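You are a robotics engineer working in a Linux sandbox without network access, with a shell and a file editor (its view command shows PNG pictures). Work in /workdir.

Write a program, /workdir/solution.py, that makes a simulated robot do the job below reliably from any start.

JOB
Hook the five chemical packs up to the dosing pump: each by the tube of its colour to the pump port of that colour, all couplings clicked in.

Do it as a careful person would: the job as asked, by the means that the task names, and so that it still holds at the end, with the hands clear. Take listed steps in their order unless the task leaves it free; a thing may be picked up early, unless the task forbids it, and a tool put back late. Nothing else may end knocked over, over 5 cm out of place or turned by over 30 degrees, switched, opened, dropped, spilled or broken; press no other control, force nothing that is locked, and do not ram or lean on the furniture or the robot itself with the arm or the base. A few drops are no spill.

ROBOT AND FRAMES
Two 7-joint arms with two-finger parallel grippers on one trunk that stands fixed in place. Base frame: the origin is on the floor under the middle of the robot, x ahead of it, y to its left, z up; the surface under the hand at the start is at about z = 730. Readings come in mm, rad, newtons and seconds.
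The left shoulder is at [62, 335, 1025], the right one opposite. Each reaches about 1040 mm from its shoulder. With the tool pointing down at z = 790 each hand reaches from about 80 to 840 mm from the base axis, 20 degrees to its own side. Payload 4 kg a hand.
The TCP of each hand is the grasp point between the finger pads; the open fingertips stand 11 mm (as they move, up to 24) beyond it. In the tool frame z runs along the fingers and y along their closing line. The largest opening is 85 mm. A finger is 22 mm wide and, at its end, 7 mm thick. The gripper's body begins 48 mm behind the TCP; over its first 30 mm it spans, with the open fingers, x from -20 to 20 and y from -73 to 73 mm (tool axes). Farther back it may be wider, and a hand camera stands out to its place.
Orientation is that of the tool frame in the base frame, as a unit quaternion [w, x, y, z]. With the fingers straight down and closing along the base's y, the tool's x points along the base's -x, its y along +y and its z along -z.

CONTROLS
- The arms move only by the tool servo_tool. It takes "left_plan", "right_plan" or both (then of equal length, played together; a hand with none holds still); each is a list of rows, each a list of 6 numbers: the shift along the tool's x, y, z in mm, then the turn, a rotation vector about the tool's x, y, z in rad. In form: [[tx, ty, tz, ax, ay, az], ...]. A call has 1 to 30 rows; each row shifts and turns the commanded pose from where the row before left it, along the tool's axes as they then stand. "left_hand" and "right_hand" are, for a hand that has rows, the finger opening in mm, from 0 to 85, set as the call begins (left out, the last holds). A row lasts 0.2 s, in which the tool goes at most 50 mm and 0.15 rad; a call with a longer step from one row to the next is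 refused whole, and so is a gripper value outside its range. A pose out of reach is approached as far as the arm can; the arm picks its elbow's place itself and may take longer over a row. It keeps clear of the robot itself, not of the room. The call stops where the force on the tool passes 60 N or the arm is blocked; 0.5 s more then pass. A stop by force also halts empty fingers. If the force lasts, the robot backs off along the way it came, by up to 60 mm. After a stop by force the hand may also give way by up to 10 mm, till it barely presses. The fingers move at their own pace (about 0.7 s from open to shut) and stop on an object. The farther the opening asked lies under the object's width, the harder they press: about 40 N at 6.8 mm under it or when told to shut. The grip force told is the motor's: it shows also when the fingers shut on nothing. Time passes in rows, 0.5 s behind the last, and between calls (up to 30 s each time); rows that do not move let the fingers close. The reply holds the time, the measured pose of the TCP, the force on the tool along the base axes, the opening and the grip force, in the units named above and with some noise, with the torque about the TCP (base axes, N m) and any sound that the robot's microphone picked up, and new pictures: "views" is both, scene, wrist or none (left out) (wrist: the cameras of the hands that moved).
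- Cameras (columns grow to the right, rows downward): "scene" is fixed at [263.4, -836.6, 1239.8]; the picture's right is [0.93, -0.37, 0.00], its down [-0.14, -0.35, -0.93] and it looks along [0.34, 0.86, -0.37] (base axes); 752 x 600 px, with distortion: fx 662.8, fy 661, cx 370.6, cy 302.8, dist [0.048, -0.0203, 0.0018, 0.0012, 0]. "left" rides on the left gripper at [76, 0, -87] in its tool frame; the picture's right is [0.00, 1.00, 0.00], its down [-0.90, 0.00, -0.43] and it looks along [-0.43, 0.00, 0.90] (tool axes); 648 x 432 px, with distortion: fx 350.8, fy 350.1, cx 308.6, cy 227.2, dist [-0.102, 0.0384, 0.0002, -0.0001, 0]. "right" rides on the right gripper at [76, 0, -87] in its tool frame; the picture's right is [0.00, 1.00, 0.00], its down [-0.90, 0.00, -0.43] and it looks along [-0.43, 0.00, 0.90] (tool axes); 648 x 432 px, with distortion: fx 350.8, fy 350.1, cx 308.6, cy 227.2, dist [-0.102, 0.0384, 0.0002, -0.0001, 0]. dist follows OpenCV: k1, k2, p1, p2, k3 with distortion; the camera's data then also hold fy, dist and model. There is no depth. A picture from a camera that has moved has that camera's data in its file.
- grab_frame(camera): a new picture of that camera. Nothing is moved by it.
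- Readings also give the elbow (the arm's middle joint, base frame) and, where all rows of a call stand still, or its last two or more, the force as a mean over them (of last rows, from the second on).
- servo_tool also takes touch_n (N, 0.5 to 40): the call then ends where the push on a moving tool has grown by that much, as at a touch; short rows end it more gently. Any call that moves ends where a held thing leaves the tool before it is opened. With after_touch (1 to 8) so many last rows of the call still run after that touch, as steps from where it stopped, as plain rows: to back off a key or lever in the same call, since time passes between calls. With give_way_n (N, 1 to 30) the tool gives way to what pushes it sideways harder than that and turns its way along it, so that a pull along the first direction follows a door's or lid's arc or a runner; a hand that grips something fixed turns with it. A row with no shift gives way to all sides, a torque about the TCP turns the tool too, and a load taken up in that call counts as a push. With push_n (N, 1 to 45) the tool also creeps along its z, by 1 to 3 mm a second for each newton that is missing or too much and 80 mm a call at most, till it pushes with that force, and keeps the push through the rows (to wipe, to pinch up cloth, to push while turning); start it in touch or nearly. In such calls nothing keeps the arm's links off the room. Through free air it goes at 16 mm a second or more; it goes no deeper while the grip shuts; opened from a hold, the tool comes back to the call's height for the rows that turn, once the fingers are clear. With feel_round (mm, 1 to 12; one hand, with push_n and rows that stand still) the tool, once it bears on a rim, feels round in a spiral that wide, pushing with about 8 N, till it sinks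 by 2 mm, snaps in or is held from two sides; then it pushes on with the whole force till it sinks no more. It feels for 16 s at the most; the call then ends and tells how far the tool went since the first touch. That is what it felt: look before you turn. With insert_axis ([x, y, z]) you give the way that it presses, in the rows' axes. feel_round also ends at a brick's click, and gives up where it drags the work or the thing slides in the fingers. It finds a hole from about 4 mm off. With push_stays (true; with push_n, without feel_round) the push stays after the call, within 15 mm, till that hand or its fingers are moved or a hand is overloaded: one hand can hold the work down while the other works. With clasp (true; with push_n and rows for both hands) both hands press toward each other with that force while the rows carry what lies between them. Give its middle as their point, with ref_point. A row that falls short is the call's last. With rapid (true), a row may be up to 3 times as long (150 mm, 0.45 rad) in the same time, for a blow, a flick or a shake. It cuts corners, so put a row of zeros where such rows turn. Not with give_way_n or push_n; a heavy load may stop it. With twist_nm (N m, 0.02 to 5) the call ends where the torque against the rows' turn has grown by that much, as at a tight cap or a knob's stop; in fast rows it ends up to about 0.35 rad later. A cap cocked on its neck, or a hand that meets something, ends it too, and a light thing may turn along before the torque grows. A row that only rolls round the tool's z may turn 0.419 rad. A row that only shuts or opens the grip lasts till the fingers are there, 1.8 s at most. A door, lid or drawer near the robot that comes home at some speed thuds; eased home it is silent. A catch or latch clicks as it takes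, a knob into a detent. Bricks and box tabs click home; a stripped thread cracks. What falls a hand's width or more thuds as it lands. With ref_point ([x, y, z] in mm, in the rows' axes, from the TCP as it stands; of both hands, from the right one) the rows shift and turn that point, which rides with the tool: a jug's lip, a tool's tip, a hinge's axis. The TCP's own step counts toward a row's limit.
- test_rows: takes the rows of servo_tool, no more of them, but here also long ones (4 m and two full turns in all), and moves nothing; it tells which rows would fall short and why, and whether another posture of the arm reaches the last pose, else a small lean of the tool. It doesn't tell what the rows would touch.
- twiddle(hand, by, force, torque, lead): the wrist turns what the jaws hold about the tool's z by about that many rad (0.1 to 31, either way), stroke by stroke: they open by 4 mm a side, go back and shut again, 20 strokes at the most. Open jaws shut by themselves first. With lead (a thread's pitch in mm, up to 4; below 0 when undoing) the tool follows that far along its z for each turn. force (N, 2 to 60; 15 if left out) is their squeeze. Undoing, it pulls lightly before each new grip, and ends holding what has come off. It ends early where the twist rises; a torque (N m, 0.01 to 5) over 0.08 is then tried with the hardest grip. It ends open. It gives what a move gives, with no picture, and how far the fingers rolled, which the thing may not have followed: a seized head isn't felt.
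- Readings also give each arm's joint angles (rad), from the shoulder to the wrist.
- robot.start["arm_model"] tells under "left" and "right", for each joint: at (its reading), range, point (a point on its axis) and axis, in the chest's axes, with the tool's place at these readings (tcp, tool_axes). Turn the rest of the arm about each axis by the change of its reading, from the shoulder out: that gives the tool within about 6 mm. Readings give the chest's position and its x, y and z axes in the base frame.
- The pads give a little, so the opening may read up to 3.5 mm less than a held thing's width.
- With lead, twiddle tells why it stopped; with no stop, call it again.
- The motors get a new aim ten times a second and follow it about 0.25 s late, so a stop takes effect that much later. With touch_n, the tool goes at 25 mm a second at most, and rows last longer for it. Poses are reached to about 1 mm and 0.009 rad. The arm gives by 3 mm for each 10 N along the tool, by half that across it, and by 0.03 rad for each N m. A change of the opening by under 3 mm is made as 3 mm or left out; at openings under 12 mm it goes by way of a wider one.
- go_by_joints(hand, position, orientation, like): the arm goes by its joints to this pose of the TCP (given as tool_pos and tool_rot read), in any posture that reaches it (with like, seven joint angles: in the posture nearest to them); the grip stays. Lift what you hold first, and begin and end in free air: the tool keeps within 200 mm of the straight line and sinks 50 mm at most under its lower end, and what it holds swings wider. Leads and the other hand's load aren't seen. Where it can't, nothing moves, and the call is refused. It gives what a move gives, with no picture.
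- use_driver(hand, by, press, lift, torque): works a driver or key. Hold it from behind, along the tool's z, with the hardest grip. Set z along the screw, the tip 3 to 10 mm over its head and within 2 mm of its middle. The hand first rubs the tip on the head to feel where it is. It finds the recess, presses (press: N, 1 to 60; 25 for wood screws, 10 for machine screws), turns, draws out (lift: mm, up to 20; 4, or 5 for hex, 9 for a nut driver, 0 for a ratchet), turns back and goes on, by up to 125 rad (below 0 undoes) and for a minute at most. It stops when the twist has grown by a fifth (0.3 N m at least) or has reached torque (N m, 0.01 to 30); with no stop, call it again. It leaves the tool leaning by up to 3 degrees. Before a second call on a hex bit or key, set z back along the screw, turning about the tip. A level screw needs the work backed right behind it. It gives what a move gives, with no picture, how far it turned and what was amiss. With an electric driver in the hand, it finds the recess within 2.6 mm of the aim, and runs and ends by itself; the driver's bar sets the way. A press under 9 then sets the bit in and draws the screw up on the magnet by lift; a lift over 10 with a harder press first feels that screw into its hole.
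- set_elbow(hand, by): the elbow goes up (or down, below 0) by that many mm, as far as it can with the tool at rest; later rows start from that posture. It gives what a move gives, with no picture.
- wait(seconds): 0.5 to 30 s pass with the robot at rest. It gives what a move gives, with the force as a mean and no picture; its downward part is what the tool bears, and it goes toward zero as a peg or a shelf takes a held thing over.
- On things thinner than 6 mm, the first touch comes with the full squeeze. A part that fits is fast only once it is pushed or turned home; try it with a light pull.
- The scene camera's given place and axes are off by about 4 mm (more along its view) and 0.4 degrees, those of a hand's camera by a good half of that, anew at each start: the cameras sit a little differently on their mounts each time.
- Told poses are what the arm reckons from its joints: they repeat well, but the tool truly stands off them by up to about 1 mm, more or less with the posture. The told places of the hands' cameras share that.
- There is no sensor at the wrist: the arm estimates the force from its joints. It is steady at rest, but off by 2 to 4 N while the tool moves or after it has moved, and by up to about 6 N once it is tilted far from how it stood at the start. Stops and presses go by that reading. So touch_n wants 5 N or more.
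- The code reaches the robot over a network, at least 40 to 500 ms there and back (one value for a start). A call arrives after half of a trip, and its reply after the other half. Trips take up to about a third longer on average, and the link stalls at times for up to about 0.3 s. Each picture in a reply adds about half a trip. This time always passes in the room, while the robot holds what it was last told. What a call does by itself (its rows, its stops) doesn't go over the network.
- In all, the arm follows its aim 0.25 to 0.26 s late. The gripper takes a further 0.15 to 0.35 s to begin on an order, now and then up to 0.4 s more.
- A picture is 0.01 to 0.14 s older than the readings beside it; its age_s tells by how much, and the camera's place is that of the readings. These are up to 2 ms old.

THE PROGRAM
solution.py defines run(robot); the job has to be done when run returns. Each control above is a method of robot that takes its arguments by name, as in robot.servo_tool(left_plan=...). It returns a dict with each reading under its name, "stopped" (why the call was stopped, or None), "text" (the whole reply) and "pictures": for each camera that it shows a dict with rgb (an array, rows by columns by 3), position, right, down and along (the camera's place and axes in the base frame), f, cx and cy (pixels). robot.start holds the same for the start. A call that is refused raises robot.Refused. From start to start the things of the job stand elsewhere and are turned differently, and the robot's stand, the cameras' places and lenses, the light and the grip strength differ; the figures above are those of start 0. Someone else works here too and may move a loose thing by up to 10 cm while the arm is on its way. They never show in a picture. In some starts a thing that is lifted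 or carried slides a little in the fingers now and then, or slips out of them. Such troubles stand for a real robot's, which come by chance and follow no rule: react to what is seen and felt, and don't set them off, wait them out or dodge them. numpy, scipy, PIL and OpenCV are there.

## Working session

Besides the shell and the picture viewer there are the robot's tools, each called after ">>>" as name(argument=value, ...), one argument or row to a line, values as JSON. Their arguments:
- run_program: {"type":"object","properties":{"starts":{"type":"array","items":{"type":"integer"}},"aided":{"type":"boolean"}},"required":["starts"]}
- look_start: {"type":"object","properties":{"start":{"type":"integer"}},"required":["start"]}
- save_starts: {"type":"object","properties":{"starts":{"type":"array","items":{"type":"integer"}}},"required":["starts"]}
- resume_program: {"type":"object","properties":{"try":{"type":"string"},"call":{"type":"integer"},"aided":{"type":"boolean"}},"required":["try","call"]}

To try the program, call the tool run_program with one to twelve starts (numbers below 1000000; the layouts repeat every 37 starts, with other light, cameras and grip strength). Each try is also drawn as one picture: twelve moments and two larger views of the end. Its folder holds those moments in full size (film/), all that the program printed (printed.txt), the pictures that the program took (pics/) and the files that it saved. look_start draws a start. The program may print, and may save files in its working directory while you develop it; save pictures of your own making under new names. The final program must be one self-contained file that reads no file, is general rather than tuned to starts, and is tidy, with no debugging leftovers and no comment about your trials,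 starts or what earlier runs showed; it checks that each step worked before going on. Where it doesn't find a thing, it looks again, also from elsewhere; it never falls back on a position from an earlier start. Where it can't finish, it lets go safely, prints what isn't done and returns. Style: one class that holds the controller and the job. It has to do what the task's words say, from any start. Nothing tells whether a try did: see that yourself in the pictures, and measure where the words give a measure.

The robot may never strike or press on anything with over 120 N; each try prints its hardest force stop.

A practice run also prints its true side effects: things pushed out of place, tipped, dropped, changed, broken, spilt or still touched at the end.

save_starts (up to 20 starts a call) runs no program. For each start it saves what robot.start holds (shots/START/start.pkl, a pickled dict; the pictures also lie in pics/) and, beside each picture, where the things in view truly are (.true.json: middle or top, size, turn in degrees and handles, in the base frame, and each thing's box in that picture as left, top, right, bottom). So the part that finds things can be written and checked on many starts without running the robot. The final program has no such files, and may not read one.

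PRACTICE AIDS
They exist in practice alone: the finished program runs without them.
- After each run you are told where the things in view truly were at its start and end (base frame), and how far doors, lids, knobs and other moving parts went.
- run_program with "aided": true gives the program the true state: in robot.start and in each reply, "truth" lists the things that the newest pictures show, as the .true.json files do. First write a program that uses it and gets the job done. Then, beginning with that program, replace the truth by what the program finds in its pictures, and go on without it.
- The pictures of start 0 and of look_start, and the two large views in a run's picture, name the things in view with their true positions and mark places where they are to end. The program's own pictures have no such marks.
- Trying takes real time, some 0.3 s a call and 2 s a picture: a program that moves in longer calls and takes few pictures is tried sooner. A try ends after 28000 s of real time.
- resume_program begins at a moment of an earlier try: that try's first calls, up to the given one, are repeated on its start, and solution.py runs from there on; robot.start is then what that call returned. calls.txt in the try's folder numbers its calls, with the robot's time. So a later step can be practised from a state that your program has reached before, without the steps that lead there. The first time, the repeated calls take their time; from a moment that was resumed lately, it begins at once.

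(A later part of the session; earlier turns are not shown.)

```bash
cd /workdir; cat dev/p0_head.py dev/p2_move.py
```

```text
"""Hooks five chemical packs up to a dosing pump, each by the tube of its colour.

The hand cameras find the ports and the loose couplings. One coupling at a time is
picked up, lined up with its port by sight and pushed home until it clicks. A coupling
that is covered, hemmed in or out of reach is first laid down in a better place.
Lengths are in mm, angles in rad, forces in N, all in the base frame unless noted.
"""
import itertools
import math
from types import SimpleNamespace as Record

import cv2
import numpy as np
from scipy.optimize import least_squares
from scipy.spatial.transform import Rotation

SIDES = {"left": 1, "right": -1}
OTHER = {"left": "right", "right": "left"}
UP = np.array([0.0, 0.0, 1.0])
TABLE = 730.0

# Colour: hue, and how far it may stray, in degrees.
HUES = {"red": (0, 16), "yellow": (53, 18), "green": (135, 28), "blue": (217, 22), "purple": (271, 24)}

# The parts of a coupling as (place along the axis from the body's middle, radius) at both ends.
BODY = ((-12.0, 8.1), (12.0, 8.1))
BOOT = ((-22.5, 4.5), (-12.0, 5.7))
STUB = ((-30.0, 3.1), (-22.5, 3.1))
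NOSE, SPIGOT, BODY_WIDTH, TUBE_WIDTH = 12.0, 18.0, 15.0, 6.0
LYING = TABLE + 7.5
TUBE_SPAN = 400.0
# The shaded underside makes a coupling seem to point up by this much; within these bounds it counts as level.
PITCH_BIAS, LEVEL = math.radians(1.7), np.radians([-1.5, 4.0])

# A port is a hole in a white disc in a coloured ring, on the upright front of a box.
PORT_HEIGHT = TABLE + 45.0
HOLE_RADIUS, DISC_RADIUS, RING_RADIUS = 3.5, 9.6, 18.0
# Box: width, depth, height, and how far its knobs stand out.
BOXES = {"pump": (300.0, 110.0, 170.0, 10.0), "pack": (88.0, 112.0, 160.0, 0.0)}

# The map of the table: its corner, cell size and cell counts along x and y.
MAP_CORNER, CELL, MAP_SHAPE = np.array([230.0, -720.0]), 1.5, (420, 960)

# The gripper, in the tool frame.
FINGER_TIP, FINGER_HALF_WIDTH, FINGER_THICKNESS = 24.0, 11.0, 8.0
HAND_BALLS = np.array([(0, -14, 12, 13), (0, 14, 12, 13), (0, -30, -25, 16), (0, 30, -25, 16), (0, -50, -62, 22),
                       (0, 50, -62, 22), (0, 0, -110, 45), (0, 0, -180, 50), (81, 0, -97, 32)], float)
TILT, TILT_RANGE = math.radians(24), np.radians([12, 32])
MOUNT_PLAY = np.array([2.5, 2.5, 2.5, 0.004, 0.004, 0.004])

# The left arm; the right one mirrors it. In its rest posture the wrist can turn far both ways.
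SHOULDER, UPPER_ARM, HAND_LENGTH = np.array([60.0, 335.0, 1025.0]), 421.0, 309.5
WRIST_REACH, WRIST_TURN, ELBOW_SWING = (265.0, 700.0), math.radians(105), math.radians(40)
REST, REST_TILT = np.array([430.0, 480.0, 1080.0]), math.radians(10)
REST_JOINTS = [-1.53, 0.52, -1.7, 1.67, -2.59, -1.38, -0.21]
CARRY_HEIGHT, OVERHEAD = TABLE + 112.0, TABLE + 165.0

# The hand's inward yaws and tilts to choose from high over the table, and the tilt that sheds other tubes best.
HIGH_ATTITUDES, HIGH_TILT = np.radians(list(itertools.product(range(0, 50, 5), range(8, 78, 2)))), math.radians(48)

# A tube that hangs from the fingers: the height at which it turns down, how far the fingers are
# ahead of that place and over it, and how far the free end is over the table and toward the tube's bend.
HANG_HEIGHT, HANG_LEAD, HANG_RISE, HANG_CLEAR, HANG_BOW = TABLE + 525.0, 100.0, 30.0, 65.0, 15.0
# A pull that tells of a caught tube, well before it would move a pack.
TAUT = 7.0

# Views of the row of ports: mm beside the pump, yaw and tilt in degrees, distance.
ROW_VIEWS = ((200, 0, 28, 290), (160, -35, 22, 230), (260, 35, 22, 230), (200, 0, 5, 250), (150, 0, 32, 150))
CHECK_VIEWS = ((60, 0, 25, 170), (240, 0, 25, 190), (370, 15, 25, 170))
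# Views of one port with a coupling in the hand: how far before, beside and above it.
PORT_VIEWS = ((55, 60, 70), (70, -70, 90), (110, 45, 160), (130, 110, 130))
# Shifts of the view of the table, for when something was not found.
SURVEY_SHIFTS = ((0, 0), (-60, 80), (20, -60), (-110, 0))
# A coupling may pivot in the fingers. The nose is lowered by these angles for each new approach
# to a port, and by these from push to push while it is jammed in the port's mouth.
APPROACHES, ROCKS, PUSH = np.radians([0, 0, 9]), np.radians([5, -10, 15]), 30.0
MOST_STEPS = 26


def unit(vector):
    return vector / np.linalg.norm(vector, axis=-1, keepdims=True)


def wrap(angle):
    return (angle + np.pi) % (2 * np.pi) - np.pi


def ramp(value, low, high):
    """Goes from 0 at low to 1 at high."""
    return np.clip((value - low) / (high - low), 0.0, 1.0)


def heading(yaw, pitch=0.0):
    return np.array([math.cos(yaw) * math.cos(pitch), math.sin(yaw) * math.cos(pitch), math.sin(pitch)])


def turn(axis, angle):
    return Rotation.from_euler(axis, angle).as_matrix()


def attitude(yaw, tilt, roll=0.0):
    """Tool axes with the fingers tilted from straight down toward the heading, then rolled about it."""
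    return turn("z", yaw) @ turn("x", roll) @ turn("y", -tilt) @ np.diag([-1.0, 1.0, -1.0])


def backed(pose, distance):
    """A tool pose drawn back along the fingers."""
    return pose[0] - distance * pose[1][:, 2], pose[1]


def blend(first, last, share):
    """A pose part of the way from one to another."""
    spin = Rotation.from_matrix(first[1].T @ last[1]).as_rotvec()
    return first[0] + share * (last[0] - first[0]), first[1] @ Rotation.from_rotvec(share * spin).as_matrix()


def mounted(view, mount):
    """A view with its camera shifted and turned on the hand by a correction in the tool frame."""
    swing = view.tool @ Rotation.from_rotvec(mount[3:]).as_matrix() @ view.tool.T
    return Record(**{**vars(view), "pos": view.pos + view.tool @ mount[:3], "axes": view.axes @ swing.T})


def project(view, points):
    """Pixels of points in the base frame."""
    local = (np.asarray(points) - view.pos) @ view.axes.T
    depth = np.maximum(local[..., 2], 1.0)
    x, y = (np.clip(local[..., i] / depth, -3.0, 3.0) for i in (0, 1))
    k1, k2, p1, p2, k3 = view.dist
    square = np.minimum(x * x + y * y, 2.0)
    gain = 1 + square * (k1 + square * (k2 + square * k3))
    u = x * gain + 2 * p1 * x * y + p2 * (square + 2 * x * x)
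    v = y * gain + 2 * p2 * x * y + p1 * (square + 2 * y * y)
    return np.stack([u, v], -1) * np.diag(view.lens)[:2] + view.lens[:2, 2]


def rays(view, pixels):
    """Unit sight lines through pixels."""
    flat = cv2.undistortPointsIter(np.asarray(pixels, float).reshape(-1, 1, 2), view.lens, view.dist,
                                   None, None, (cv2.TERM_CRITERIA_COUNT, 12, 0)).reshape(-1, 2)
    return unit(np.c_[flat, np.ones(len(flat))] @ view.axes)


def at_height(view, pixels, height):
    """Where the sight lines through pixels come down to a height."""
    lines = rays(view, pixels)
    return view.pos + lines * ((height - view.pos[2]) / np.minimum(lines[:, 2:], -1e-3))


def sample(image, pixels):
    """Values of an image at an array of pixels, zero outside it."""
    grid = np.asarray(pixels, np.float32)
    flat = grid.reshape(-1, grid.shape[-2], 2)
    return cv2.remap(image, flat, None, cv2.INTER_LINEAR).reshape(grid.shape[:-1])


def paint(image, pixels, value):
    """Fills the convex hull of some pixels."""
    cv2.fillConvexPoly(image, cv2.convexHull(np.round(pixels).astype(np.int32)), value)


def pixels_within(view, outline):
    """Rows and columns of the pixels in the convex hull of an outline."""
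    mask = np.zeros(view.value.shape, np.uint8)
    paint(mask, outline, 1)
    return np.nonzero(mask)


def prism(centre, axis, ends):
    """Corners of an eight-sided part of a coupling."""
    across = unit(np.cross(UP, axis))
    angles = (np.arange(8)[:, None] + 0.5) * np.pi / 4
    ring = np.cos(angles) * across + np.sin(angles) * np.cross(axis, across)
    return np.vstack([centre + along * axis + radius * ring for along, radius in ends])


def resting(pitch):
    """The height of the middle of a coupling that touches the table."""
    return LYING + NOSE * (math.hypot(math.sin(pitch), 0.02) - 0.02)


def coverage(outline, pixels):
    """How much of each pixel lies in the convex hull of an outline, with a soft edge."""
    corners = outline[cv2.convexHull(outline.astype(np.float32), returnPoints=False)[:, 0]]
    edges = np.roll(corners, -1, 0) - corners
    normals = np.c_[edges[:, 1], -edges[:, 0]] / (np.linalg.norm(edges, axis=1, keepdims=True) + 1e-9)
    outside = (pixels @ normals.T - (corners * normals).sum(1)).max(1)
    return 0.5 - 0.5 * np.tanh(outside / 1.2)


def cells(points):
    """Map pixels (column, row) of points on the table."""
    return ((np.asarray(points)[..., :2] - MAP_CORNER) / CELL)[..., ::-1]


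def patch(alongs, acrosses):
    """A grid of (along, across) offsets."""
    return np.array(list(itertools.product(alongs, acrosses)), float)


def placed(centre, yaw, offsets):
    """Points on the table at (along, across) offsets from a centre with a heading."""
    return np.asarray(centre)[..., None, :2] + offsets @ turn("z", yaw)[:2, :2].T


class Setback(Exception):
    """A step did not work out; the job goes on from a fresh look."""


class Hookup:
    """The robot's controller and the job."""

    def __init__(self, robot):
        self.robot = robot
        self.state = robot.start
        self.mount = {hand: np.zeros(6) for hand in SIDES}
        self.ports = {}
        self.plugged = set()
        self.tried = []
        self.holding = None
        self.heard = ""
        self.bare, self.tints = None, None
        rows, columns = np.indices(MAP_SHAPE)
        self.grid = np.dstack([MAP_CORNER[0] + rows * CELL, MAP_CORNER[1] + columns * CELL,
                               np.full(MAP_SHAPE, TABLE + 5.0)])


    # ------------------------------------------------------------------ moving

    def servo(self, hand, rows, opening=None, **options):
        """Plays rows until they end or something stops them. Tells why it stopped, if it did."""
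        if opening is not None:
            options[hand + "_hand"] = opening
        for first in range(0, len(rows), 30):
            self.state = self.robot.servo_tool(**{hand + "_plan": rows[first:first + 30]}, **options)
            self.heard += str(self.state.get("heard", ""))
            if self.state["stopped"]:
                break
        return self.state["stopped"]

    def rows(self, hand, way, step):
        """Rows that take the tool straight from pose to pose."""
        pos, axes = self.pose(hand)
        rows = []
        for goal, goal_axes in way:
            spin = Rotation.from_matrix(axes.T @ goal_axes).as_rotvec()
            count = math.ceil(max(np.linalg.norm(goal - pos) / step, np.linalg.norm(spin) / 0.12, 1))
            for _ in range(count):
                rows.append([*((goal - pos) @ axes / count).tolist(), *(spin / count).tolist()])
                axes = axes @ Rotation.from_rotvec(spin / count).as_matrix()
            pos = goal
        return rows

    def move(self, hand, way, step=45.0, opening=None):
        """Moves through free air."""
        stop = self.servo(hand, self.rows(hand, way, step), opening)
        if stop or np.linalg.norm(self.pose(hand)[0] - way[-1][0]) > 15:
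            raise Setback(stop or "the arm fell short")

    def feel(self, hand, way, force, step=2.0):
        """Moves slowly. Tells whether it met that force on the way."""
        return bool(self.servo(hand, self.rows(hand, way, step), touch_n=force))

    def set_fingers(self, hand, opening):
        self.servo(hand, [[0.0] * 6] * 4, opening)
        return self.width(hand)

    def rest(self, hand):
        """Brings an empty hand to its place beside the work."""
        place, axes = REST * (1, SIDES[hand], 1), attitude(0.0, REST_TILT)
        if np.linalg.norm(self.pose(hand)[0] - place) > 15:
            self.servo(hand, self.rows(hand, [(place, axes)], 45.0))
        if np.abs(np.array(self.state[hand + "_joint angles"]) - REST_JOINTS).max() > 0.7:
            x, y, z, w = Rotation.from_matrix(axes).as_quat().tolist()
            try:
                self.state = self.robot.go_by_joints(hand=hand, position=place.tolist(), orientation=[w, x, y, z],
                                                     like=REST_JOINTS)
            except self.robot.Refused as refusal:
                print("The arm keeps its posture:", refusal)

    def rest_both(self):
        for hand in sorted(SIDES, key=lambda hand: SIDES[hand] * self.pose(hand)[0][1]):
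            self.rest(hand)

    def swing_elbow(self, hand):
        """Swings the elbow out to where the joints have room both ways."""
        line = unit(self.wrist(hand, self.pose(hand)))
        elbow = np.array(self.state[hand + "_elbow"]) * (1, SIDES[hand], 1) - SHOULDER
        radius = np.linalg.norm(np.cross(line, elbow))
        rise = (elbow @ line) * line[2] + radius * math.hypot(*line[:2]) * math.cos(ELBOW_SWING) - elbow[2]
        if abs(rise) > 15.0:
            self.state = self.robot.set_elbow(hand=hand, by=float(rise))

    def withdraw(self, hand):
        """Takes an empty hand back along its fingers and up, clear of the boxes."""
        pos, axes = self.pose(hand)
        if pos[2] < OVERHEAD - 10:
            pos, axes = backed((pos, axes), max(0.0, 110.0 - max(0.0, pos[2] - PORT_HEIGHT)))
            self.move(hand, [(pos, axes), (np.array([min(pos[0], self.row()[0] - 90), pos[1], OVERHEAD]), axes)], 30.0)

    @staticmethod
    def wrist(hand, pose):
        """The way from the shoulder to the wrist, as if of the left arm."""
        return (pose[0] - HAND_LENGTH * pose[1][:, 2]) * (1, SIDES[hand], 1) - SHOULDER

    def reaches(self, hand, *poses):
        return all(WRIST_REACH[0] < np.linalg.norm(self.wrist(hand, pose)) < WRIST_REACH[1] for pose in poses)

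    def poised(self, hand, place, lead=(0.0, 0.0, 0.0)):
        """A pose high over the table in which the arm is not stretched out and the upper arm not upright.

        The lead goes from the place to the fingers, in the tool frame.
        """
        def strain(choice):
            x, y, z = self.wrist(hand, choice[0])
            return (2.0 * max(0.0, math.hypot(x, y, z) - 660.0) + max(0.0, 350.0 - math.hypot(x, y, max(0.0, z - UPPER_ARM)))
                    + 30.0 * choice[1] + 17.0 * abs(choice[2] - HIGH_TILT))

        choices = [(attitude(-SIDES[hand] * yaw, tilt), yaw, tilt) for yaw, tilt in HIGH_ATTITUDES]
        return min((((place + axes @ lead, axes), yaw, tilt) for axes, yaw, tilt in choices), key=strain)[0]

    def clearance(self, *poses):
        """How far the hand keeps from the boxes and the plugged couplings."""
        balls = np.vstack([pos + HAND_BALLS[:, :3] @ axes.T for pos, axes in poses])
        gaps = [np.full(len(balls), 100.0)]
        for front, yaw, (width, depth, height, knobs) in self.boxes():
            local = (balls - front) @ turn("z", yaw)
            top = TABLE + height - PORT_HEIGHT
            for low, high in (((0, -width / 2, -top), (depth, width / 2, top)), ((-knobs, -width / 2, 40), (0, width / 2, 90))):
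                gaps.append(np.linalg.norm(local - np.clip(local, low, high), axis=1))
        for key, out in itertools.product(self.plugged, (12.0, 30.0)):
            port = self.ports[key]
            gaps.append(np.linalg.norm(balls - port.pos + out * heading(port.yaw), axis=1) - 9.0)
        return (np.min(gaps, 0) - np.tile(HAND_BALLS[:, 3], len(poses))).min()
```

```bash
cd /workdir; cat dev/p3_job.py | head -420
```

```text
    # ------------------------------------------------------------------ looking around

    def row(self):
        """The x of the boxes' fronts and the y of the pump; until they are seen, straight ahead."""
        pump = [port.pos for (_, kind), port in self.ports.items() if kind == "pump"]
        if not pump:
            return 650.0, 0.0
        return np.median([port.pos[0] for port in self.ports.values()]), np.mean(pump, 0)[1]

    def view_row(self, hand, aside, yaw, tilt, distance):
        """A picture of the ports on the hand's side of the pump."""
        face, middle = self.row()
        axes = attitude(math.radians(yaw) * SIDES[hand], math.radians(tilt))
        self.move(hand, [backed((np.array([face, middle + SIDES[hand] * aside, PORT_HEIGHT]), axes), distance)], opening=85)
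        return self.look(hand)

    def calibrate(self, hand):
        """Finds how a camera sits on its mount by seeing the same ports from several sides."""
        views, sightings = [], []
        for stand in ROW_VIEWS:
            views.append(self.view_row(hand, *stand))
            sightings += [(views[-1], key, pos) for key, pos in self.find_ports(views[-1]).items()]
        places = {key: pos[:2] for _, key, pos in sightings}

        def misses(guess):
            place = dict(zip(places, guess[6:].reshape(-1, 2)))
            errors = [project(mounted(view, guess[:6]), (*place[key], PORT_HEIGHT)) - project(view, pos)
                      for view, key, pos in sightings]
            return np.concatenate([*errors, 0.5 * guess[:6] / MOUNT_PLAY])

        self.mount[hand] = least_squares(misses, np.concatenate([np.zeros(6), *places.values()]),
                                         x_scale="jac", loss="soft_l1").x[:6]
        for key in places:
            del self.ports[key]
        for view in views:
            self.find_ports(mounted(view, self.mount[hand]))

    def open_ports(self, colour):
        """The ports of a colour that still want a coupling, from right to left."""
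        keys = [key for key in self.ports if key[0] == colour and key not in self.plugged]
        return sorted(keys, key=lambda key: self.ports[key].pos[1])

    def inspect(self):
        """Looks along the row for ports that stand open."""
        for hand in SIDES:
            self.rest(OTHER[hand])
            for stand in CHECK_VIEWS:
                self.find_ports(self.view_row(hand, *stand))

    def survey(self, shift):
        """Maps the table from above with both cameras. Gives the loose couplings."""
        face, middle = self.row()
        views = []
        for hand in sorted(SIDES, key=lambda hand: SIDES[hand] * self.pose(hand)[0][1]):
            place = np.array([face - 190 + shift[0], middle + SIDES[hand] * (240 + shift[1]), 1055])
            self.move(hand, [(place, attitude(0.0, math.radians(-3)))], opening=85)
            views.append(self.look(hand))
            self.find_ports(views[-1])
        charts = [self.chart(view) for view in views]
        self.bare = np.maximum(*(chart.bare for chart in charts))
        first = charts[0].steep * charts[0].seen > charts[1].steep * charts[1].seen
        self.tints = {colour: np.where(first, *(chart.tints[colour] for chart in charts)) for colour in HUES}
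        loose = []
        for colour in HUES:
            wanted = len(self.open_ports(colour))
            if wanted:
                found = [each for view, chart in zip(views, charts) for each in self.find_couplings(view, chart, colour)]
                found = self.distinct(sorted(found, key=lambda coupling: -coupling.score - coupling.steep))
                loose += sorted(found, key=lambda coupling: -coupling.score)[:wanted]
        return loose

    def look_closer(self, hold):
        """Finds a coupling again from just above the place to be taken, following it if it has been moved."""
        hand, coupling, point = hold.hand, hold.coupling, hold.point
        for _ in range(3):
            x = min(0.75 * point[0] + 0.25 * coupling.centre[0], self.row()[0] - 30)
            poses = [(np.array([x - back, point[1] + SIDES[hand] * aside, OVERHEAD]), attitude(0.0, REST_TILT))
                     for back, aside in ((20, 0), (30, 30), (40, 60), (50, 100))]
            self.move(hand, [next((pose for pose in poses if self.reaches(hand, pose)), poses[-1])], opening=85)
            self.swing_elbow(hand)
            view = self.look(hand)
            self.find_ports(view)
            found = self.find_couplings(view, self.chart(view), coupling.colour, coupling.centre)
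            if not found:
                break
            before, coupling = coupling, min(found, key=lambda other: np.linalg.norm(other.centre - coupling.centre))
            point = coupling.centre
            if np.linalg.norm(coupling.centre - before.centre) < 25:
                return coupling
        raise Setback("the coupling is not where it was")

    # ------------------------------------------------------------------ choosing

    @staticmethod
    def follow_tube(coupling):
        """Places and headings along the tube behind a coupling, 10 mm apart."""
        view, yaw = coupling.view, coupling.yaw
        point = np.r_[(coupling.centre - 25.0 * heading(yaw))[:2], TABLE + 4.5]
        trail = []
        for _ in range(18):
            yaws = yaw + np.linspace(-0.45, 0.45, 19)
            ahead = point - np.arange(4, 18, 2)[:, None] * np.array([heading(each) for each in yaws])[:, None]
            pixels = project(view, ahead)
            match = (sample(view.tints[coupling.colour], pixels) + sample(view.tinted, pixels)).mean(1) / 2
            best = (match - 0.3 * (yaws - yaw) ** 2).argmax()
            if match[best] < 0.35:
                break
            yaw = yaws[best]
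            point = point - 10.0 * heading(yaw)
            trail.append((point, yaw))
        return [(point, (yaw + next_yaw) / 2) for (point, yaw), (_, next_yaw) in zip(trail, trail[1:])]

    @staticmethod
    def finger_pose(point, yaw, tilt):
        """The tool's pose with the fingertips round a point and just clear of what it lies on."""
        axes = attitude(yaw, tilt)
        tip = np.r_[point[:2], max(TABLE, point[2] - 10.0) + 1.2 + FINGER_HALF_WIDTH * math.sin(tilt)]
        return tip - FINGER_TIP * axes[:, 2], axes

    def holds(self, hand, coupling):
        """The ways to get at a coupling, each with a cost.

        Only a tilted hold on its body can plug it in. An upright hold on its body or its tube moves it.
        """
        view, axis = coupling.view, heading(coupling.yaw, coupling.pitch)
        others = view.tinted.copy()
        paint(others, project(view, prism(coupling.centre, axis, ((-24.0, 6.0), (-13.5, 10.0), (13.5, 10.0)))), 0)
        trail = self.follow_tube(coupling)
        ways = [(kind, coupling.centre + along * axis, coupling.yaw, -along, cost + extra)
                for along, extra in ((-3.5, 0.0), (-7.0, 0.5)) for kind, cost in (("tilted", 0.0), ("upright", 3.0))]
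        ways += [("tube", *trail[index], 35.0 + 10.0 * index, 4.0 + 0.1 * index) for index in range(1, len(trail))]
        knots = np.array([coupling.centre + 12.0 * axis, coupling.centre - 25.0 * axis] + [point for point, _ in trail])
        lengths = np.r_[-12.0, 25.0 + 10.0 * np.arange(len(knots) - 1)]
        steps = np.arange(-12.0, lengths[-1], 2.0)
        line = project(view, np.array([np.interp(steps, lengths, values) for values in knots.T]).T)
        covered = ramp(sample(view.tinted - view.tints[coupling.colour], line), 0.3, 0.7)
        found = []
        for (kind, point, yaw, length, cost), flip in itertools.product(ways, (0.0, np.pi)):
            tilt, yaw = TILT * (kind == "tilted"), wrap(yaw + flip)
            if (flip and tilt) or abs(yaw) > WRIST_TURN:
                continue
            pose = self.finger_pose(point, yaw, tilt)
            swept = [backed(pose, back) for back in (0.0, 30.0, 60.0, 110.0)]
            if not self.reaches(hand, *swept) or self.clearance(*swept) < 3.0:
                continue
            width = TUBE_WIDTH if kind == "tube" else BODY_WIDTH
            burden = covered @ ramp(np.abs(steps - length), 65.0, 15.0)
            for gap, extra in ((6.5, 0.0), (4.5, 0.2), (2.8, 0.6)):
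                across = np.linspace(width / 2 + 3.0, width / 2 + gap + FINGER_THICKNESS + 0.5, 8)
                spots = placed(point, yaw, patch(np.linspace(-12.0, 12.0, 9), np.r_[-across, across]))
                pixels = project(view, np.c_[spots, np.full(len(spots), TABLE + 6.0)])
                crowding = sample(others, pixels).mean() + 0.2 * (1 - sample(view.clear, pixels).mean())
                found.append(Record(hand=hand, coupling=coupling, kind=kind, point=point, yaw=yaw, tilt=tilt, pose=pose,
                                    length=length, width=width, opening=width + 2 * gap,
                                    cost=cost + extra + 60.0 * crowding + 2.5 * burden + 0.2 * abs(yaw) + flip / 3))
        return found

    def serves(self, hand, key):
        """Whether a hand reaches a port."""
        port = self.ports[key]
        axes = attitude(port.yaw, TILT)
        return self.reaches(hand, *((port.pos + shift - FINGER_TIP * axes[:, 2], axes) for shift in ((10, 0, 0), (-90, 0, 50))))

    def best_hold(self, hand, coupling, key):
        """The cheapest hold, counting against each how often its kind has been tried here."""
        holds, serves = self.holds(hand, coupling), self.serves(hand, key)
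        for hold in holds:
            hold.key, hold.direct = key, hold.kind == "tilted" and serves
            hold.cost += (0.0 if serves else 3.0) + 2.5 * self.tried_on(coupling).count(hold.kind)
        return min(holds, key=lambda hold: hold.cost, default=None)

    def tried_on(self, coupling):
        """The kinds of hold that have failed on a coupling where it lies."""
        return [old.kind for old in self.tried if old.coupling.colour == coupling.colour
                and np.linalg.norm(old.coupling.centre - coupling.centre) < 30]

    def lies_under(self, lower, upper):
        """How surely one tube passes under another: it shows as a thin line before and behind it."""
        thin = cv2.morphologyEx(self.tints[lower], cv2.MORPH_TOPHAT, np.ones((9, 9)))
        lower_near, upper_near, bare = (cv2.blur(layer, (21, 21)) for layer in (thin, self.tints[upper], self.bare))
        spots = self.grid[(self.tints[upper] > 0.4) & (lower_near > 0.02) & (upper_near > 0.06) & (bare > 0.4)]
        if not len(spots):
            return 0.0
        bridged = []
        for yaw, gap in itertools.product(np.arange(24) * np.pi / 24, (4, 8, 14, 22)):
            line = cells(placed(spots, yaw, patch(range(-gap - 10, gap + 11, 2), (0,))))
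            own, other = sample(thin, line), sample(self.tints[upper], line)
            bridged.append(own[:, [0, 2, 4, -5, -3, -1]].min(1) * ((own + other)[:, 5:-5].mean(1) > 0.55))
        return min(math.sqrt(ramp(np.max(bridged, 0), 0.3, 0.6).sum() / 10.0), 2.0)

    def burial(self, colour, coupling):
        """How likely the tube of a colour is to cover a coupling once it hangs from both its ports."""
        ends = [port.pos for key, port in self.ports.items() if key[0] == colour]
        share = np.linspace(0.0, 1.0, 41)[:, None]
        sag = np.interp(abs(share - 0.5), (0.0, 0.1, 0.47, 0.5), (215.0, 200.0, 70.0, 30.0))
        loop = ends[0] + share * (ends[-1] - ends[0]) - sag * (1, 0, 0)
        gaps = [np.linalg.norm((loop - coupling.centre + back * heading(coupling.yaw))[:, :2], axis=1).min()
                for back in (5.0, 90.0)]
        return np.exp(-(np.array(gaps) / 45.0) ** 2) @ (0.7, 0.25)

    def order_costs(self, loose):
        """For each tube, the least trouble from here on if it is the next one. Worst is a tube with no free end."""
        tubes = {colour: [each for each in loose if each.colour == colour] for colour in HUES}
        tubes = {colour: ends for colour, ends in tubes.items() if ends}
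        pairs = list(itertools.permutations(tubes, 2))
        under = {pair: self.lies_under(*pair) for pair in pairs}
        spared = {(first, later): np.array([1.0 - self.burial(first, end) for end in tubes[later]]) for first, later in pairs}
        costs = {}
        for order in itertools.permutations(tubes):
            total = 10.0 * sum(under[pair] for pair in itertools.combinations(order, 2))
            for index, later in enumerate(order):
                free = np.array([1.0 - end.hindrance for end in tubes[later]])
                covered = 1.0 - math.prod((spared[first, later] for first in order[:index]), start=free)
                total += 5.0 * covered.sum() + 20.0 * covered.prod()
            costs[order[0]] = min(total, costs.get(order[0], np.inf))
        return costs

    def choose(self, loose):
        """The next hold: on a free coupling, sparing the other tubes, and with its own tube's bend."""
        choices = []
        for coupling in loose:
            keys = self.open_ports(coupling.colour)
            mates = [other for other in loose if other.colour == coupling.colour and other is not coupling]
            leftmost = any((coupling.centre - mate.centre) @ heading(coupling.yaw + np.pi / 2) > 0 for mate in mates)
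            twist = {key: 1.0 * (bool(mates) and key != keys[leftmost]) for key in keys}
            coupling.hindrance = 0.7
            for hand in SIDES:
                key = min(keys, key=lambda key: twist[key] + 3.0 * (not self.serves(hand, key)))
                hold = self.best_hold(hand, coupling, key)
                if hold:
                    hold.bend = (-1.0 if leftmost else 1.0) * bool(mates)
                    coupling.hindrance = min(coupling.hindrance, 0.7 * ramp(hold.cost, 1.0, 4.5))
                    cost = hold.cost + twist[key] + sum(1.5 for old in self.tried[-4:] if old.coupling.colour == key[0])
                    choices.append((cost - 0.001 * SIDES[hand] * (self.ports[key].pos[1] + coupling.centre[1]), hold))
        if not choices:
            raise Setback("no loose coupling is in sight and in reach")
        order = self.order_costs(loose)
        begin = {colour: (8.0 + cost - min(order.values())) * (len(self.open_ports(colour)) > 1)
                 for colour, cost in order.items()}
        return min(choices, key=lambda choice: choice[0] + begin[choice[1].key[0]])[1]

    def spots(self, key, spread, near, any_hand=False):
        """Places where a coupling could lie and be taken to its port, the barest and nearest first."""
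        free = cv2.GaussianBlur(np.maximum(self.bare, self.tints[key[0]]), (0, 0), spread / CELL)
        face, middle = self.row()
        spots = np.array([(face - back, middle + aside, LYING) for back in range(90, 280, 10) for aside in range(-360, 430, 10)])
        costs = -spread * 1.6 * sample(free, cells(spots)) + 0.006 * np.linalg.norm(spots - near, axis=1)
        takers = [hand for hand in SIDES if any_hand or self.serves(hand, key)]
        for spot in spots[costs.argsort()]:
            pos, axes = self.finger_pose(spot, 0.0, TILT)
            poses = [backed((pos + (10, aside, 0), axes), distance) for aside in (-40, 40) for distance in (0, 110)]
            if any(self.reaches(hand, *poses) for hand in takers):
                yield spot

    def free_spot(self, hold):
        """The pose in which to lay a held coupling on bare table. A loose tube is not taken far by the tube itself."""
        coupling = hold.coupling
        anchors = [self.ports[other].pos for other in self.plugged if other[0] == coupling.colour]
        yaw = np.clip(hold.yaw - coupling.yaw, -WRIST_TURN, WRIST_TURN)
        lead = turn("z", yaw - hold.yaw) @ (hold.point - coupling.centre)
        nearby = hold.kind == "tube" and not anchors
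        near = coupling.centre if nearby else (coupling.centre + self.ports[hold.key].pos) / 2
        for spot in self.spots(hold.key, 20.0, near, nearby):
            pose = self.finger_pose((spot + lead) * (1, 1, 0), yaw, hold.tilt)
            if (np.linalg.norm(spot - coupling.centre) > 45.0 and self.reaches(hold.hand, pose, backed(pose, 110.0))
                    and self.clearance(pose) > 15.0 and all(np.linalg.norm(spot - anchor) < TUBE_SPAN for anchor in anchors)):
                return pose
        raise Setback("there is no free place on the table")

    def landing(self, hold, home):
        """The pose from which to let the free end of a tube down, given where its held end is to go."""
        key = next(key for key in self.open_ports(hold.key[0]) if key != hold.key)
        port = self.ports[key]
        side = np.sign(port.pos[1] - self.ports[hold.key].pos[1])
        lead = np.array([HANG_LEAD, -HANG_BOW * hold.bend, HANG_RISE]) @ attitude(0.0, hold.tilt)
        for spot in self.spots(key, 28.0, port.pos - (130.0, 40.0 * side, 0.0)):
            if side * (spot - home)[1] > 70.0 and np.linalg.norm(spot - home) < TUBE_SPAN - 50.0:
                pose = self.poised(hold.hand, np.r_[spot[:2], HANG_HEIGHT], lead)
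                if self.reaches(hold.hand, (pose[0] + 25.0 * UP, pose[1])):
                    hold.spot = spot
                    return pose
        raise Setback("there is no place for the tube's other end")

    # ------------------------------------------------------------------ handling

    def reach_down(self, hand, pose, leeway):
        """Lowers the open fingers to a pose, or to just above what stops them within some leeway."""
        self.move(hand, [backed(pose, 24.0)], 15.0)
        if self.feel(hand, [pose], 6.0, 4.0):
            pos, axes = self.pose(hand)
            if pos[2] - pose[0][2] > leeway:
                raise Setback("something is under the fingers")
            self.move(hand, [(pos + 1.0 * UP, axes)])

    def take(self, hold):
        """Closes the fingers on a coupling or its tube, and notes how the coupling lies in the hand."""
        hand, coupling, pose = hold.hand, hold.coupling, hold.pose
        self.move(hand, [backed(pose, 110.0), backed(pose, 40.0)], 30.0, hold.opening)
        if hold.tilt:
            coupling = self.fit_closely([coupling.view, self.look(hand)], coupling)
            hold.point, hold.yaw = coupling.centre - hold.length * heading(coupling.yaw, coupling.pitch), coupling.yaw
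            pose = self.finger_pose(hold.point, hold.yaw, np.clip(TILT + coupling.pitch, *TILT_RANGE))
        if hold.kind == "tube":
            self.reach_down(hand, (pose[0] - 1.5 * UP, pose[1]), 4.5)
        else:
            self.reach_down(hand, pose, 7.0)
        self.holding, hold.coupling = hold, coupling
        self.set_fingers(hand, 0.0)
        self.check_grip()
        pos, axes = self.pose(hand)
        hold.centre = (coupling.centre - pos) @ axes * (1, 0, 1)
        hold.lean = math.asin(-axes[2, 0]) - coupling.pitch
        if self.crowded():
            self.tow([backed((pos, axes), 25.0)])
            if self.crowded():
                self.put_down()
                raise Setback("another tube is between the fingers")

    def crowded(self):
        """Whether another tube shows between the shut fingers."""
        hold = self.holding
        view = self.look(hold.hand)
        between = patch(range(-10, 15, 2), (-0.4 * hold.width, 0, 0.4 * hold.width)) @ view.tool.T[:2]
        pixels = project(view, view.tcp + between + 19.0 * view.tool[:, 2])
        return sample(view.tinted - view.tints[hold.key[0]], pixels).mean() > 0.15

    def check_grip(self):
        hold = self.holding
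        if not -3.5 < self.width(hold.hand) - hold.width < 1.5:
            raise Setback("the fingers do not hold what they should")

    def tow(self, way):
        """Moves what the hand holds, gently. If a pull on it lasts, it is put down there and then."""
        hand = self.holding.hand
        for pose in way:
            if all(self.feel(hand, [pose], TAUT, 10.0) for _ in range(2)):
                self.put_down()
                raise Setback("the tube is caught")
            self.check_grip()
            if np.linalg.norm(self.pose(hand)[0] - pose[0]) > 15:
                raise Setback("the arm fell short")

    def lift(self):
        """The way up from the table or a port to the lane in front of the boxes."""
        hold = self.holding
        pos, axes = self.pose(hold.hand)
        way = []
        if hold.kind == "tube" and pos[2] < PORT_HEIGHT:
            pos = pos + 15.0 * UP + 40.0 * unit((hold.point - hold.coupling.centre) * (1, 1, 0))
            way.append((pos, axes))
        return way + [(self.in_lane(pos, max(pos[2], CARRY_HEIGHT)), axes)]

    def in_lane(self, pos, height):
        return np.array([min(pos[0], self.row()[0] - 100.0, self.ports[self.holding.key].pos[0] - 100.0), pos[1], height])

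    def hang(self, landing, home):
        """Lifts a loose tube clear of the others, lets its free end down and lays it in a bow toward a place."""
        hold = self.holding
        hand, (pos, axes) = hold.hand, self.pose(hold.hand)
        edge = self.in_lane(self.ports[hold.key].pos, 0.0)[0]
        way = [(np.array([min(pos[0], edge), pos[1], pos[2] + 40.0]), axes)]
        way += [self.poised(hand, np.array([edge + 25.0, pos[1], height]))
                for height in np.linspace(CARRY_HEIGHT, HANG_HEIGHT + HANG_RISE, 4)]
        way += [self.poised(hand, (way[-1][0] + landing[0]) / 2), landing]
        if self.plugged:
            self.tow(way)
        else:
            self.move(hand, way, 20.0)
        self.move(hand, [landing] * 10)
        self.check_grip()
        start, end = landing[0] - HANG_CLEAR * UP, self.in_lane(home, CARRY_HEIGHT)
        bow = [start + (end - start) * (share, share ** 2, share) - (400.0 * share * (1 - share), 0.0, 0.0)
               for share in np.arange(8) / 8]
        self.move(hand, [self.poised(hand, pos) for pos in bow] + [(end, attitude(0.0, hold.tilt))], 18.0)
        self.check_grip()

    def carry(self, goal):
        """Lifts what the hand holds and brings it over the other tubes to a pose."""
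        hold, way = self.holding, self.lift()
        start = way[-1][0]
        end = self.in_lane(goal[0], start[2])
        arc = (start + end) / 2 + min(120.0, 0.5 * abs(end[1] - start[1])) * UP, attitude(0.0, hold.tilt)
        if abs(end[1] - start[1]) > 100.0 and self.reaches(hold.hand, arc):
            way.append(arc)
        self.tow(way + [(end, goal[1]), goal])

    def lay_down(self, pose):
        hand = self.holding.hand
        self.carry(backed(pose, 35.0))
        self.feel(hand, [pose], 6.0, 4.0)
        self.let_go()

    def put_down(self):
        """Lowers what the hand holds where it is, which eases any pull on the tube, and lets go."""
        hold = self.holding
        pos, axes = self.pose(hold.hand)
        if pos[2] > CARRY_HEIGHT + 10.0:
            self.servo(hold.hand, self.rows(hold.hand, [(self.in_lane(pos, CARRY_HEIGHT), attitude(0.0, hold.tilt))], 25.0))
            pos, axes = self.pose(hold.hand)
        if self.width(hold.hand) > 2.0:
            self.feel(hold.hand, [(np.r_[pos[:2], TABLE + 30.0], axes)], 6.0, 5.0)
            hold.coupling.centre = pos * (1, 1, 0) + axes @ hold.centre * (1, 1, 0) + LYING * UP
        self.let_go()

    def let_go(self):
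        """Opens the fingers a little, and wider once they are clear of the neighbours."""
        hold, self.holding = self.holding, None
        self.set_fingers(hold.hand, max(hold.width, self.width(hold.hand)) + 11.0)
        self.move(hold.hand, [backed(self.pose(hold.hand), 26.0)], 15.0)
        self.set_fingers(hold.hand, 48.0)
        self.withdraw(hold.hand)

    def facing(self, port, gap, aside=0.0, above=0.0):
        """The tool's pose that points the held coupling at a port, with its body a gap away from it."""
        axes = attitude(port.yaw, self.holding.lean)
        centre = port.pos + turn("z", port.yaw) @ (-NOSE - gap, aside, above)
        return centre - axes @ self.holding.centre, axes

    def line_up(self, key):
```

```bash
cd /workdir; cat dev/p3_job.py | sed -n 420,545p; cat dev/p9_debug.py; cat dev/mk.sh dev/tr.sh dev/ab.sh
```

```text
    def line_up(self, key):
        """Carries the held coupling to a port and sights the port, first from beside it and then between the fingers."""
        hand = self.holding.hand
        side = math.copysign(1.0, self.pose(hand)[0][1] - self.ports[key].pos[1])
        for gap, aside, above in PORT_VIEWS:
            pose = self.facing(self.ports[key], gap, side * aside, above)
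            if self.reaches(hand, pose):
                self.carry(pose)
                if key in self.find_ports(self.look(hand)):
                    break
        else:
            raise Setback("the port is not to be seen")
        port = self.ports[key]
        self.move(hand, [self.facing(port, 56.0, 0.0, 40.0), self.facing(port, 56.0), self.facing(port, 38.0)], 15.0)
        self.check_grip()
        return self.find_hole(self.look(hand), port)

    def push_home(self, key):
        """Pushes the held coupling in, rocking it if it jams. Tells whether it is fast; if not, it is drawn back."""
        hand, centre, port = self.holding.hand, self.holding.centre, self.ports[key]
        inward, across = heading(port.yaw), heading(port.yaw + np.pi / 2)
        for gap in (25.0, 15.0):
            self.move(hand, [self.facing(port, gap)], 5.0)
        clicks = self.heard.count("snap")
        self.feel(hand, [self.facing(port, -40.0)], PUSH)
        for angle in ROCKS:
            if self.heard.count("snap") > clicks:
                break
            pos, axes = self.pose(hand)
            mouth, rock = pos + axes @ centre + SPIGOT * inward, Rotation.from_rotvec(angle * across).as_matrix()
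            pos, axes = mouth + rock @ (pos - mouth), rock @ axes
            self.feel(hand, [(pos, axes), (pos + 20.0 * inward, axes)], PUSH)
        pos, axes = self.pose(hand)
        gap = (port.pos - pos - axes @ centre) @ inward - NOSE
        self.note_port(key, port.pos - min(gap, 0.0) * inward, port.yaw, 0.0)
        return self.heard.count("snap") > clicks or self.feel(hand, [(pos - 30.0 * inward, axes)], 15.0, 4.0)

    def plug(self, key):
        lean = self.holding.lean
        for angle in APPROACHES:
            self.holding.lean = lean - angle
            if self.line_up(key) and self.push_home(key):
                self.plugged.add(key)
                self.let_go()
                return
        raise Setback("the coupling does not go in")

    # ------------------------------------------------------------------ the job

    def advance(self, plan):
        """Plugs one coupling in, or lays it down in a better place."""
        hand, hold = plan.hand, plan
        self.rest(OTHER[hand])
        try:
            hold = self.best_hold(hand, self.look_closer(plan), plan.key) or plan
            if hold is plan or hold.cost > plan.cost + 6.0 and not self.tried_on(plan.coupling):
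                raise Setback("the coupling is harder to get at than it seemed")
            hold.bend = plan.bend
            spot = None if hold.direct else self.free_spot(hold)
            home = spot[0] if spot else self.ports[hold.key].pos - (60.0, 0.0, 0.0)
            loose = len(self.open_ports(hold.key[0])) > 1
            far = hold.direct or np.linalg.norm(home - hold.pose[0]) > 150.0
            landing = self.landing(hold, home) if loose and far and hold.kind != "tube" else None
            self.take(hold)
            if landing:
                self.hang(landing, home)
            if spot:
                self.lay_down(spot)
            else:
                self.plug(hold.key)
        except Setback:
            self.tried.append(hold)
            self.recover(hand)
            raise

    def recover(self, hand):
        """Lays down whatever the hand still holds and takes it clear."""
        hold = self.holding
        if hold and self.pose(hand)[0][2] > PORT_HEIGHT and self.width(hand) > 2.0:
            try:
                self.lay_down(self.free_spot(hold))
            except Setback:
                if self.holding:
                    self.put_down()
        if self.holding:
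            self.let_go()
        self.withdraw(hand)

    def missing(self):
        return [key for key in itertools.product(HUES, BOXES) if key not in self.plugged]

    def work(self):
        for hand in SIDES:
            self.find_ports(self.read(hand, self.state["pictures"][hand]))
        self.rest_both()
        for hand in SIDES:
            self.calibrate(hand)
            self.rest(hand)
        setbacks = 0
        for _ in range(MOST_STEPS):
            try:
                if not self.missing() or "pop" in self.heard:
                    self.heard = ""
                    self.inspect()
                if not self.missing():
                    break
                self.advance(self.choose(self.survey(SURVEY_SHIFTS[setbacks % len(SURVEY_SHIFTS)])))
                setbacks = 0
            except Setback as setback:
                print("Trying again:", setback)
                self.rest_both()
                setbacks += 1
                if setbacks > 8:
                    break
        self.rest_both()
        for colour, kind in self.missing():
            print(f"Not done: the {colour} tube is not plugged into the {kind}.")


def run(robot):
    Hookup(robot).work()


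import pickle, time, traceback
np.set_printoptions(precision=1, suppress=True, linewidth=200)
class Dbg(Hookup):
    def __init__(s, r):
        super().__init__(r); s.log=[]; s.shots=[]; s.js=[]; s.tag=''; s.n=0; s.t0=time.time()
        for name in ('servo_tool','grab_frame','go_by_joints','set_elbow','wait'):
            pass
    def say(s,*a): print(f"[{s.state['time_s']:.0f}s p{len(s.log)}]",*a)
    def look(s, hand):
        import inspect
        o=s.robot.grab_frame(camera=hand); p=o['pictures'][hand]
        s.log.append(dict(cam=hand,tag=inspect.stack()[1].function,pic={**{k:v for k,v in p.items() if k!='rgb'},'jpg':cv2.imencode('.png',p['rgb'])[1]},
            st={k:v for k,v in s.state.items() if k not in('pictures','truth','text')},truth=o.get('truth'),mount=dict(s.mount),
            ports={k:Record(**vars(v)) for k,v in s.ports.items()},plugged=set(s.plugged),
            hold={k:(v if k!='coupling' else {a:b for a,b in vars(v).items() if a!='view'}) for k,v in vars(s.holding).items()} if s.holding else None))
        return s.read(hand,p)
    def servo(s,hand,rows,opening=None,**k):
        r=super().servo(hand,rows,opening,**k)
        F=np.array(s.state[hand+'_contact_force']); s.js.append((s.state['time_s'],hand,s.state[hand+'_joint angles'],s.pose(hand)[0],F))
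        if (r and 'as much as was asked' not in r) or s.state.get('heard','snap')!='snap' or (np.linalg.norm(F)>7 and not k): s.say('   servo',hand,r,s.state.get('heard'),'F',F,'w',s.width(hand),s.pose(hand)[0])
        return r
    def feel(s,hand,goal,force,step=2.0):
        r=super().feel(hand,goal,force,step)
        if force>20: s.post.append((s.pose(hand)[0]+s.pose(hand)[1]@s.holding.centre))
        elif r: s.say('   touch',force,'short',s.pose(hand)[0]-goal[-1][0],'F',s.state[hand+'_contact_force'])
        return r
    def calibrate(s,hand):
        super().calibrate(hand); s.say('mount',hand,s.mount[hand][:3],np.degrees(s.mount[hand][3:])*10,len(s.ports))
    def survey(s,shift):
        L=super().survey(shift); s.say('loose',' '.join(f"{c.colour[0]}({c.centre[0]:.0f},{c.centre[1]:.0f},{math.degrees(c.yaw):.0f})" for c in L),'missing',len(s.missing())); return L
    def advance(s,hold):
        s.say('ADV',hold.hand,hold.key,hold.kind,hold.coupling.centre,f'cost {hold.cost:.1f} real {time.time()-s.t0:.0f}s'); super().advance(hold)
    def scene(s,tag):
        o=s.robot.grab_frame(camera='scene'); p=o['pictures']['scene']
        s.shots.append(dict(cam='scene',tag=f'p{len(s.log)} '+tag,pic={'jpg':cv2.imencode('.jpg',p['rgb'])[1]},truth=o.get('truth')))
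    def hang(s,landing,home):
        h=s.holding; s.say(f'  hang bend {h.bend} side {np.sign(h.spot[1]-home[1])} yaw {math.degrees(math.atan2(landing[1][1,2],landing[1][0,2])):.0f} tilt {math.degrees(math.acos(-landing[1][2,2])):.0f} spot',h.spot); super().hang(landing,home)
    def move(s,hand,way,*a,**k):
        top=len(way)==10 and way[0] is way[1]
        try: super().move(hand,way,*a,**k)
        except Setback:
            s.say('   SHORT',hand,way[-1][0],s.pose(hand)[0],np.array(s.state[hand+'_joint angles']),[l for l in s.state['text'].split('\n') if 'short' in l]); raise
        if top: s.scene('hang')
    def check_grip(s):
        try: super().check_grip()
        except Setback: s.say('   grip',s.width(s.holding.hand),s.pose(s.holding.hand)[0]); s.scene('grip'); raise
    def put_down(s):
        s.scene('caught'); super().put_down()
    def order_costs(s,loose):
        r=super().order_costs(loose); cs=list(r)
        s.say('  order',' '.join(f'{k[0]}{v:.0f}' for k,v in r.items()),'under',' '.join(f'{a[0]}<{b[0]}{s.lies_under(a,b):.1f}' for a in cs for b in cs if a!=b and s.lies_under(a,b)>0)); return r
    def push_home(s,key):
        port=Record(**vars(s.ports[key])); s.post=[]
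        r=super().push_home(key); n=turn('z',port.yaw)
        s.say('  PUSH (%d)'%len(s.post),r,'end',*[np.round((p-port.pos)@n+(NOSE,0,0)).astype(int) for p in s.post]); return r
    def take(s,h):
        s.say(f'  take {h.kind} d{int(h.direct)} t{math.degrees(h.tilt):.0f} yaw{math.degrees(h.yaw):.0f} o{h.opening} cost {h.cost:.1f}',h.point)
        super().take(h); c=h.coupling
        s.say(f'  held w{s.width(h.hand)} lean {math.degrees(h.lean):.1f} pitch {math.degrees(c.pitch):.1f} score {c.score:.2f}',c.centre,h.centre)
    def find_hole(s,view,port):
        p=port.pos; r=super().find_hole(view,port); s.say('  hole',r,port.pos-p,port.pos,f'{math.degrees(port.yaw):.1f}'); return r
    def rest(s,hand):
        t=s.state['time_s']; super().rest(hand)
        if s.state['time_s']-t>7: s.say('  re-posed',hand)
def run(robot):
    import sys; real=sys.stdout; sys.stdout=open('trace.txt','w',buffering=1)
    j=Dbg(robot)
    try: j.work()
    except Exception: traceback.print_exc(file=__import__('sys').stdout)
    finally:
        j.say('END',len(j.plugged),f'real {time.time()-j.t0:.0f}s'); pickle.dump(j.log,open('log.pkl','wb')); pickle.dump(j.shots,open('shots.pkl','wb')); pickle.dump(j.js,open('js.pkl','wb')); sys.stdout=real; print('plugged',len(j.plugged),'tried',len(j.tried),f'real {time.time()-j.t0:.0f}s')
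#!/bin/bash
cd /workdir
cat dev/p0_head.py > /tmp/sol.py; echo >> /tmp/sol.py; cat dev/p1_see.py dev/p2_move.py dev/p3_job.py >> /tmp/sol.py
if [ "$1" = final ]; then cp /tmp/sol.py solution.py; else cat /tmp/sol.py dev/p9_debug.py > solution.py; fi
python3 -m py_compile solution.py && wc -l solution.py
#!/bin/bash
# compact trace
grep -v -e " loose " -e " order " -e 're-posed' runs/$1/trace.txt | sed -E 's/ +/ /g; s/real [0-9]+s//; s/\[ /[/g; s/ \]/]/g; s/stopped in row [0-9]+ \([a-z]+ hand\)://; s/; the commanded pose[^F]*//; s/[\x27(),]//g' | awk '/ADV/{printf "\n%s",$0;next}{sub(/^\[[0-9]+s p[0-9]+\]/,"");printf " |%s",$0}' | sed -E 's/ \| hole True [^|]*//g; s/ \| held (w[0-9.]+) lean ([0-9.-]+) pitch ([0-9.-]+)[^|]*/ \1 p\3 /g; s/ pre \[[^]]*\]//g; s/(cost [0-9.]+) \[[^]]*\]/\1/g; s/Trying again/FAIL/g; s/ F \[[^]]*\]//g; s/ short//g; s/([0-9]{2,3})\.[0-9]?([] ])/\1\2/g; s/ \| +/|/g; s/\|between [0-9.]+ 0.0[0-9]*//g; s/ t(24|0) yaw/ y/g; s/ADV //; s/PUSH 1 True end \[[^]]*\]/ok/; s/cost /c/g; s/ 73[78]\]/]/; s/right/R/; s/left/L/'
echo
#!/bin/bash
# only the irregular steps of a batch
for d in runs/$1*; do n=$(basename $d); echo "== $n $(grep ADV $d/trace.txt | sed -E "s/.*\('(.)[a-z]*'.*/\1/" | tr -d '\n')"; dev/tr.sh $n | grep -E "FAIL|PUSH|SHORT|servo|touch| d0 |Trace" | sed -E 's/\|hang bend [-0-9.]+ side [-0-9.]+ yaw/|hang/; s/ spot//; s/tilted/T/g; s/PUSH//g; s/ snap end//g' | cut -c1-${2:-230}; done
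```

```bash
cd /workdir; dev/tr.sh 024_start16 | cut -c1-420; ls runs/024_start16 | head -30
```

```text
 |The arm keeps its posture: it found no way there; nothing moved|mount L [1.1 -2.1 -1.2] [0.8 -0.1 -1.4] 9|mount R [-3. 1.5 6.8] [0.7 -4.2 1.4] 10
[66s p12] R yellow pump tilted [541 -277] c0.0 |take tilted d1 y-12 o28 c0.0 w14 p0.0|hang bend 1.0 side 1.0 yaw 0 tilt 56 spot [527 24 737]| ok
[131s p19] L yellow pack tilted [543 67] c1.8 |take tilted d1 y41 o20 c1.6 w14 p-4.8|ok
[183s p26] R purple pack tilted [531 -129] c0.1 |take tilted d1 y-20 o28 c0.1 w14 p0.0|hang bend 1.0 side 1.0 yaw 0 tilt 48 spot [567 -173 737]| ok
[267s p33] R purple pump tilted [564 -174] c0.2 |take tilted d1 y46 o28 c0.2 w14 p0.0|ok
[310s p40] R blue pack tilted [600 127] c0.1 |take tilted d1 y17 o28 c0.1 w15 p-2.9|hang bend 1.0 side 1.0 yaw 0 tilt 50 spot [555 -64 737]| ok
[397s p47] R blue pump tilted [554 -66] c0.2 |take tilted d1 y47 o28 c0.2 w14 p0.0|ok
[440s p54] L green pack tilted [557 310] c0.0 |take tilted d1 y4 o28 c0.0 w14 p0.0|hang bend -1.0 side -1.0 yaw 0 tilt 72 spot [576 -113 737]| PUSH 4 True end [15 -5 0] [16 -6 0] [16 -6 -2] [17 -6 2]
[544s p61] R green pump tube [539 -142] c4.6 |take tilted d1 y-60 o28 c0.2 w15 p-4.4|ok
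[588s p68] L red pack tube [666 30] c4.9 |take tube d0 y-44 o19 c4.5 w4.7 p5.5|touch 6.0 [1.3 -0.7 8.6]
[634s p72] R red pump tilted [583 -134] c18 |take tube d0 y-44 o11 c6.7 w4.3 p0.0|touch 7.0 [5.1 72 -71]|touch 7.0 [4.8 63 -61] |FAIL: the tube is caught
[676s p76] L red pump tube [618 17] c5.2 |take tube d0 y32 o19 c4.9 w3.9 p-5.8|touch 6.0 [0.4 -0.9 4.5]|servo left None None w 47 [485 64 893]
[715s p80] L red pack tube [554 106] c4.2 |take tube d0 y16 o19 c4.2 w4.3 p1.3|touch 6.0 [-0.2 -0.7 4.7]
[752s p84] L red pack tilted [573 102] c0.2 |take tilted d1 y41 o28 c0.1 w15 p0.0|hang bend -1.0 side -1.0 yaw 0 tilt 48 spot [533 128 737]| ok
[830s p91] L red pump tube [468 154] c4.6 |take tube d0 y75 o19 c5.6 w3.9 p-0.4 
[871s p95] L red pump tilted [543 106] c0.3 |take tilted d1 y-89 o28 c0.3|touch 6.0 [0.7 11 16] |FAIL: something is under the fingers
[890s p99] L red pump tilted [556 112] c2.8 |take tilted d1 y-85 o28 c2.8|touch 6.0 [1.2 11 18] |FAIL: something is under the fingers
[913s p103] L red pump upR [557 116] c3.3 |take upright d0 y-81 o28 c3.3 w15 p-7.9 
[949s p107] L red pump tilted [580 86 739] c0.2 |take tilted d1 y-73 o28 c0.3|touch 6.0 [-1.8 4.7 22] |FAIL: something is under the fingers
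[968s p111] L red pump tilted [582 87 740] c3.6 |take tilted d1 y-74 o28 c2.8|touch 6.0 [-1.4 5.2 23] |FAIL: something is under the fingers
[989s p115] L red pump upR [583 85] c3.3 |take upright d0 y-74 o28 c3.3 w16 p-13|touch 6.0 [0.4 -0. 1.6]
[1023s p119] L red pump upR [589 85 739] c3.2 |take upright d0 y-65 o28 c3.2|touch 6.0 [1.1 -0.1 17] |FAIL: something is under the fingers
[1044s p122] L red pump tube [588 85 740] c5.3 |take tilted d1 y-67 o28 c5.2 w16 p-21|ok|END 10 
calls.txt
film
film.png
js.pkl
log.pkl
pics
printed.txt
shots.pkl
solution.py
trace.txt
```

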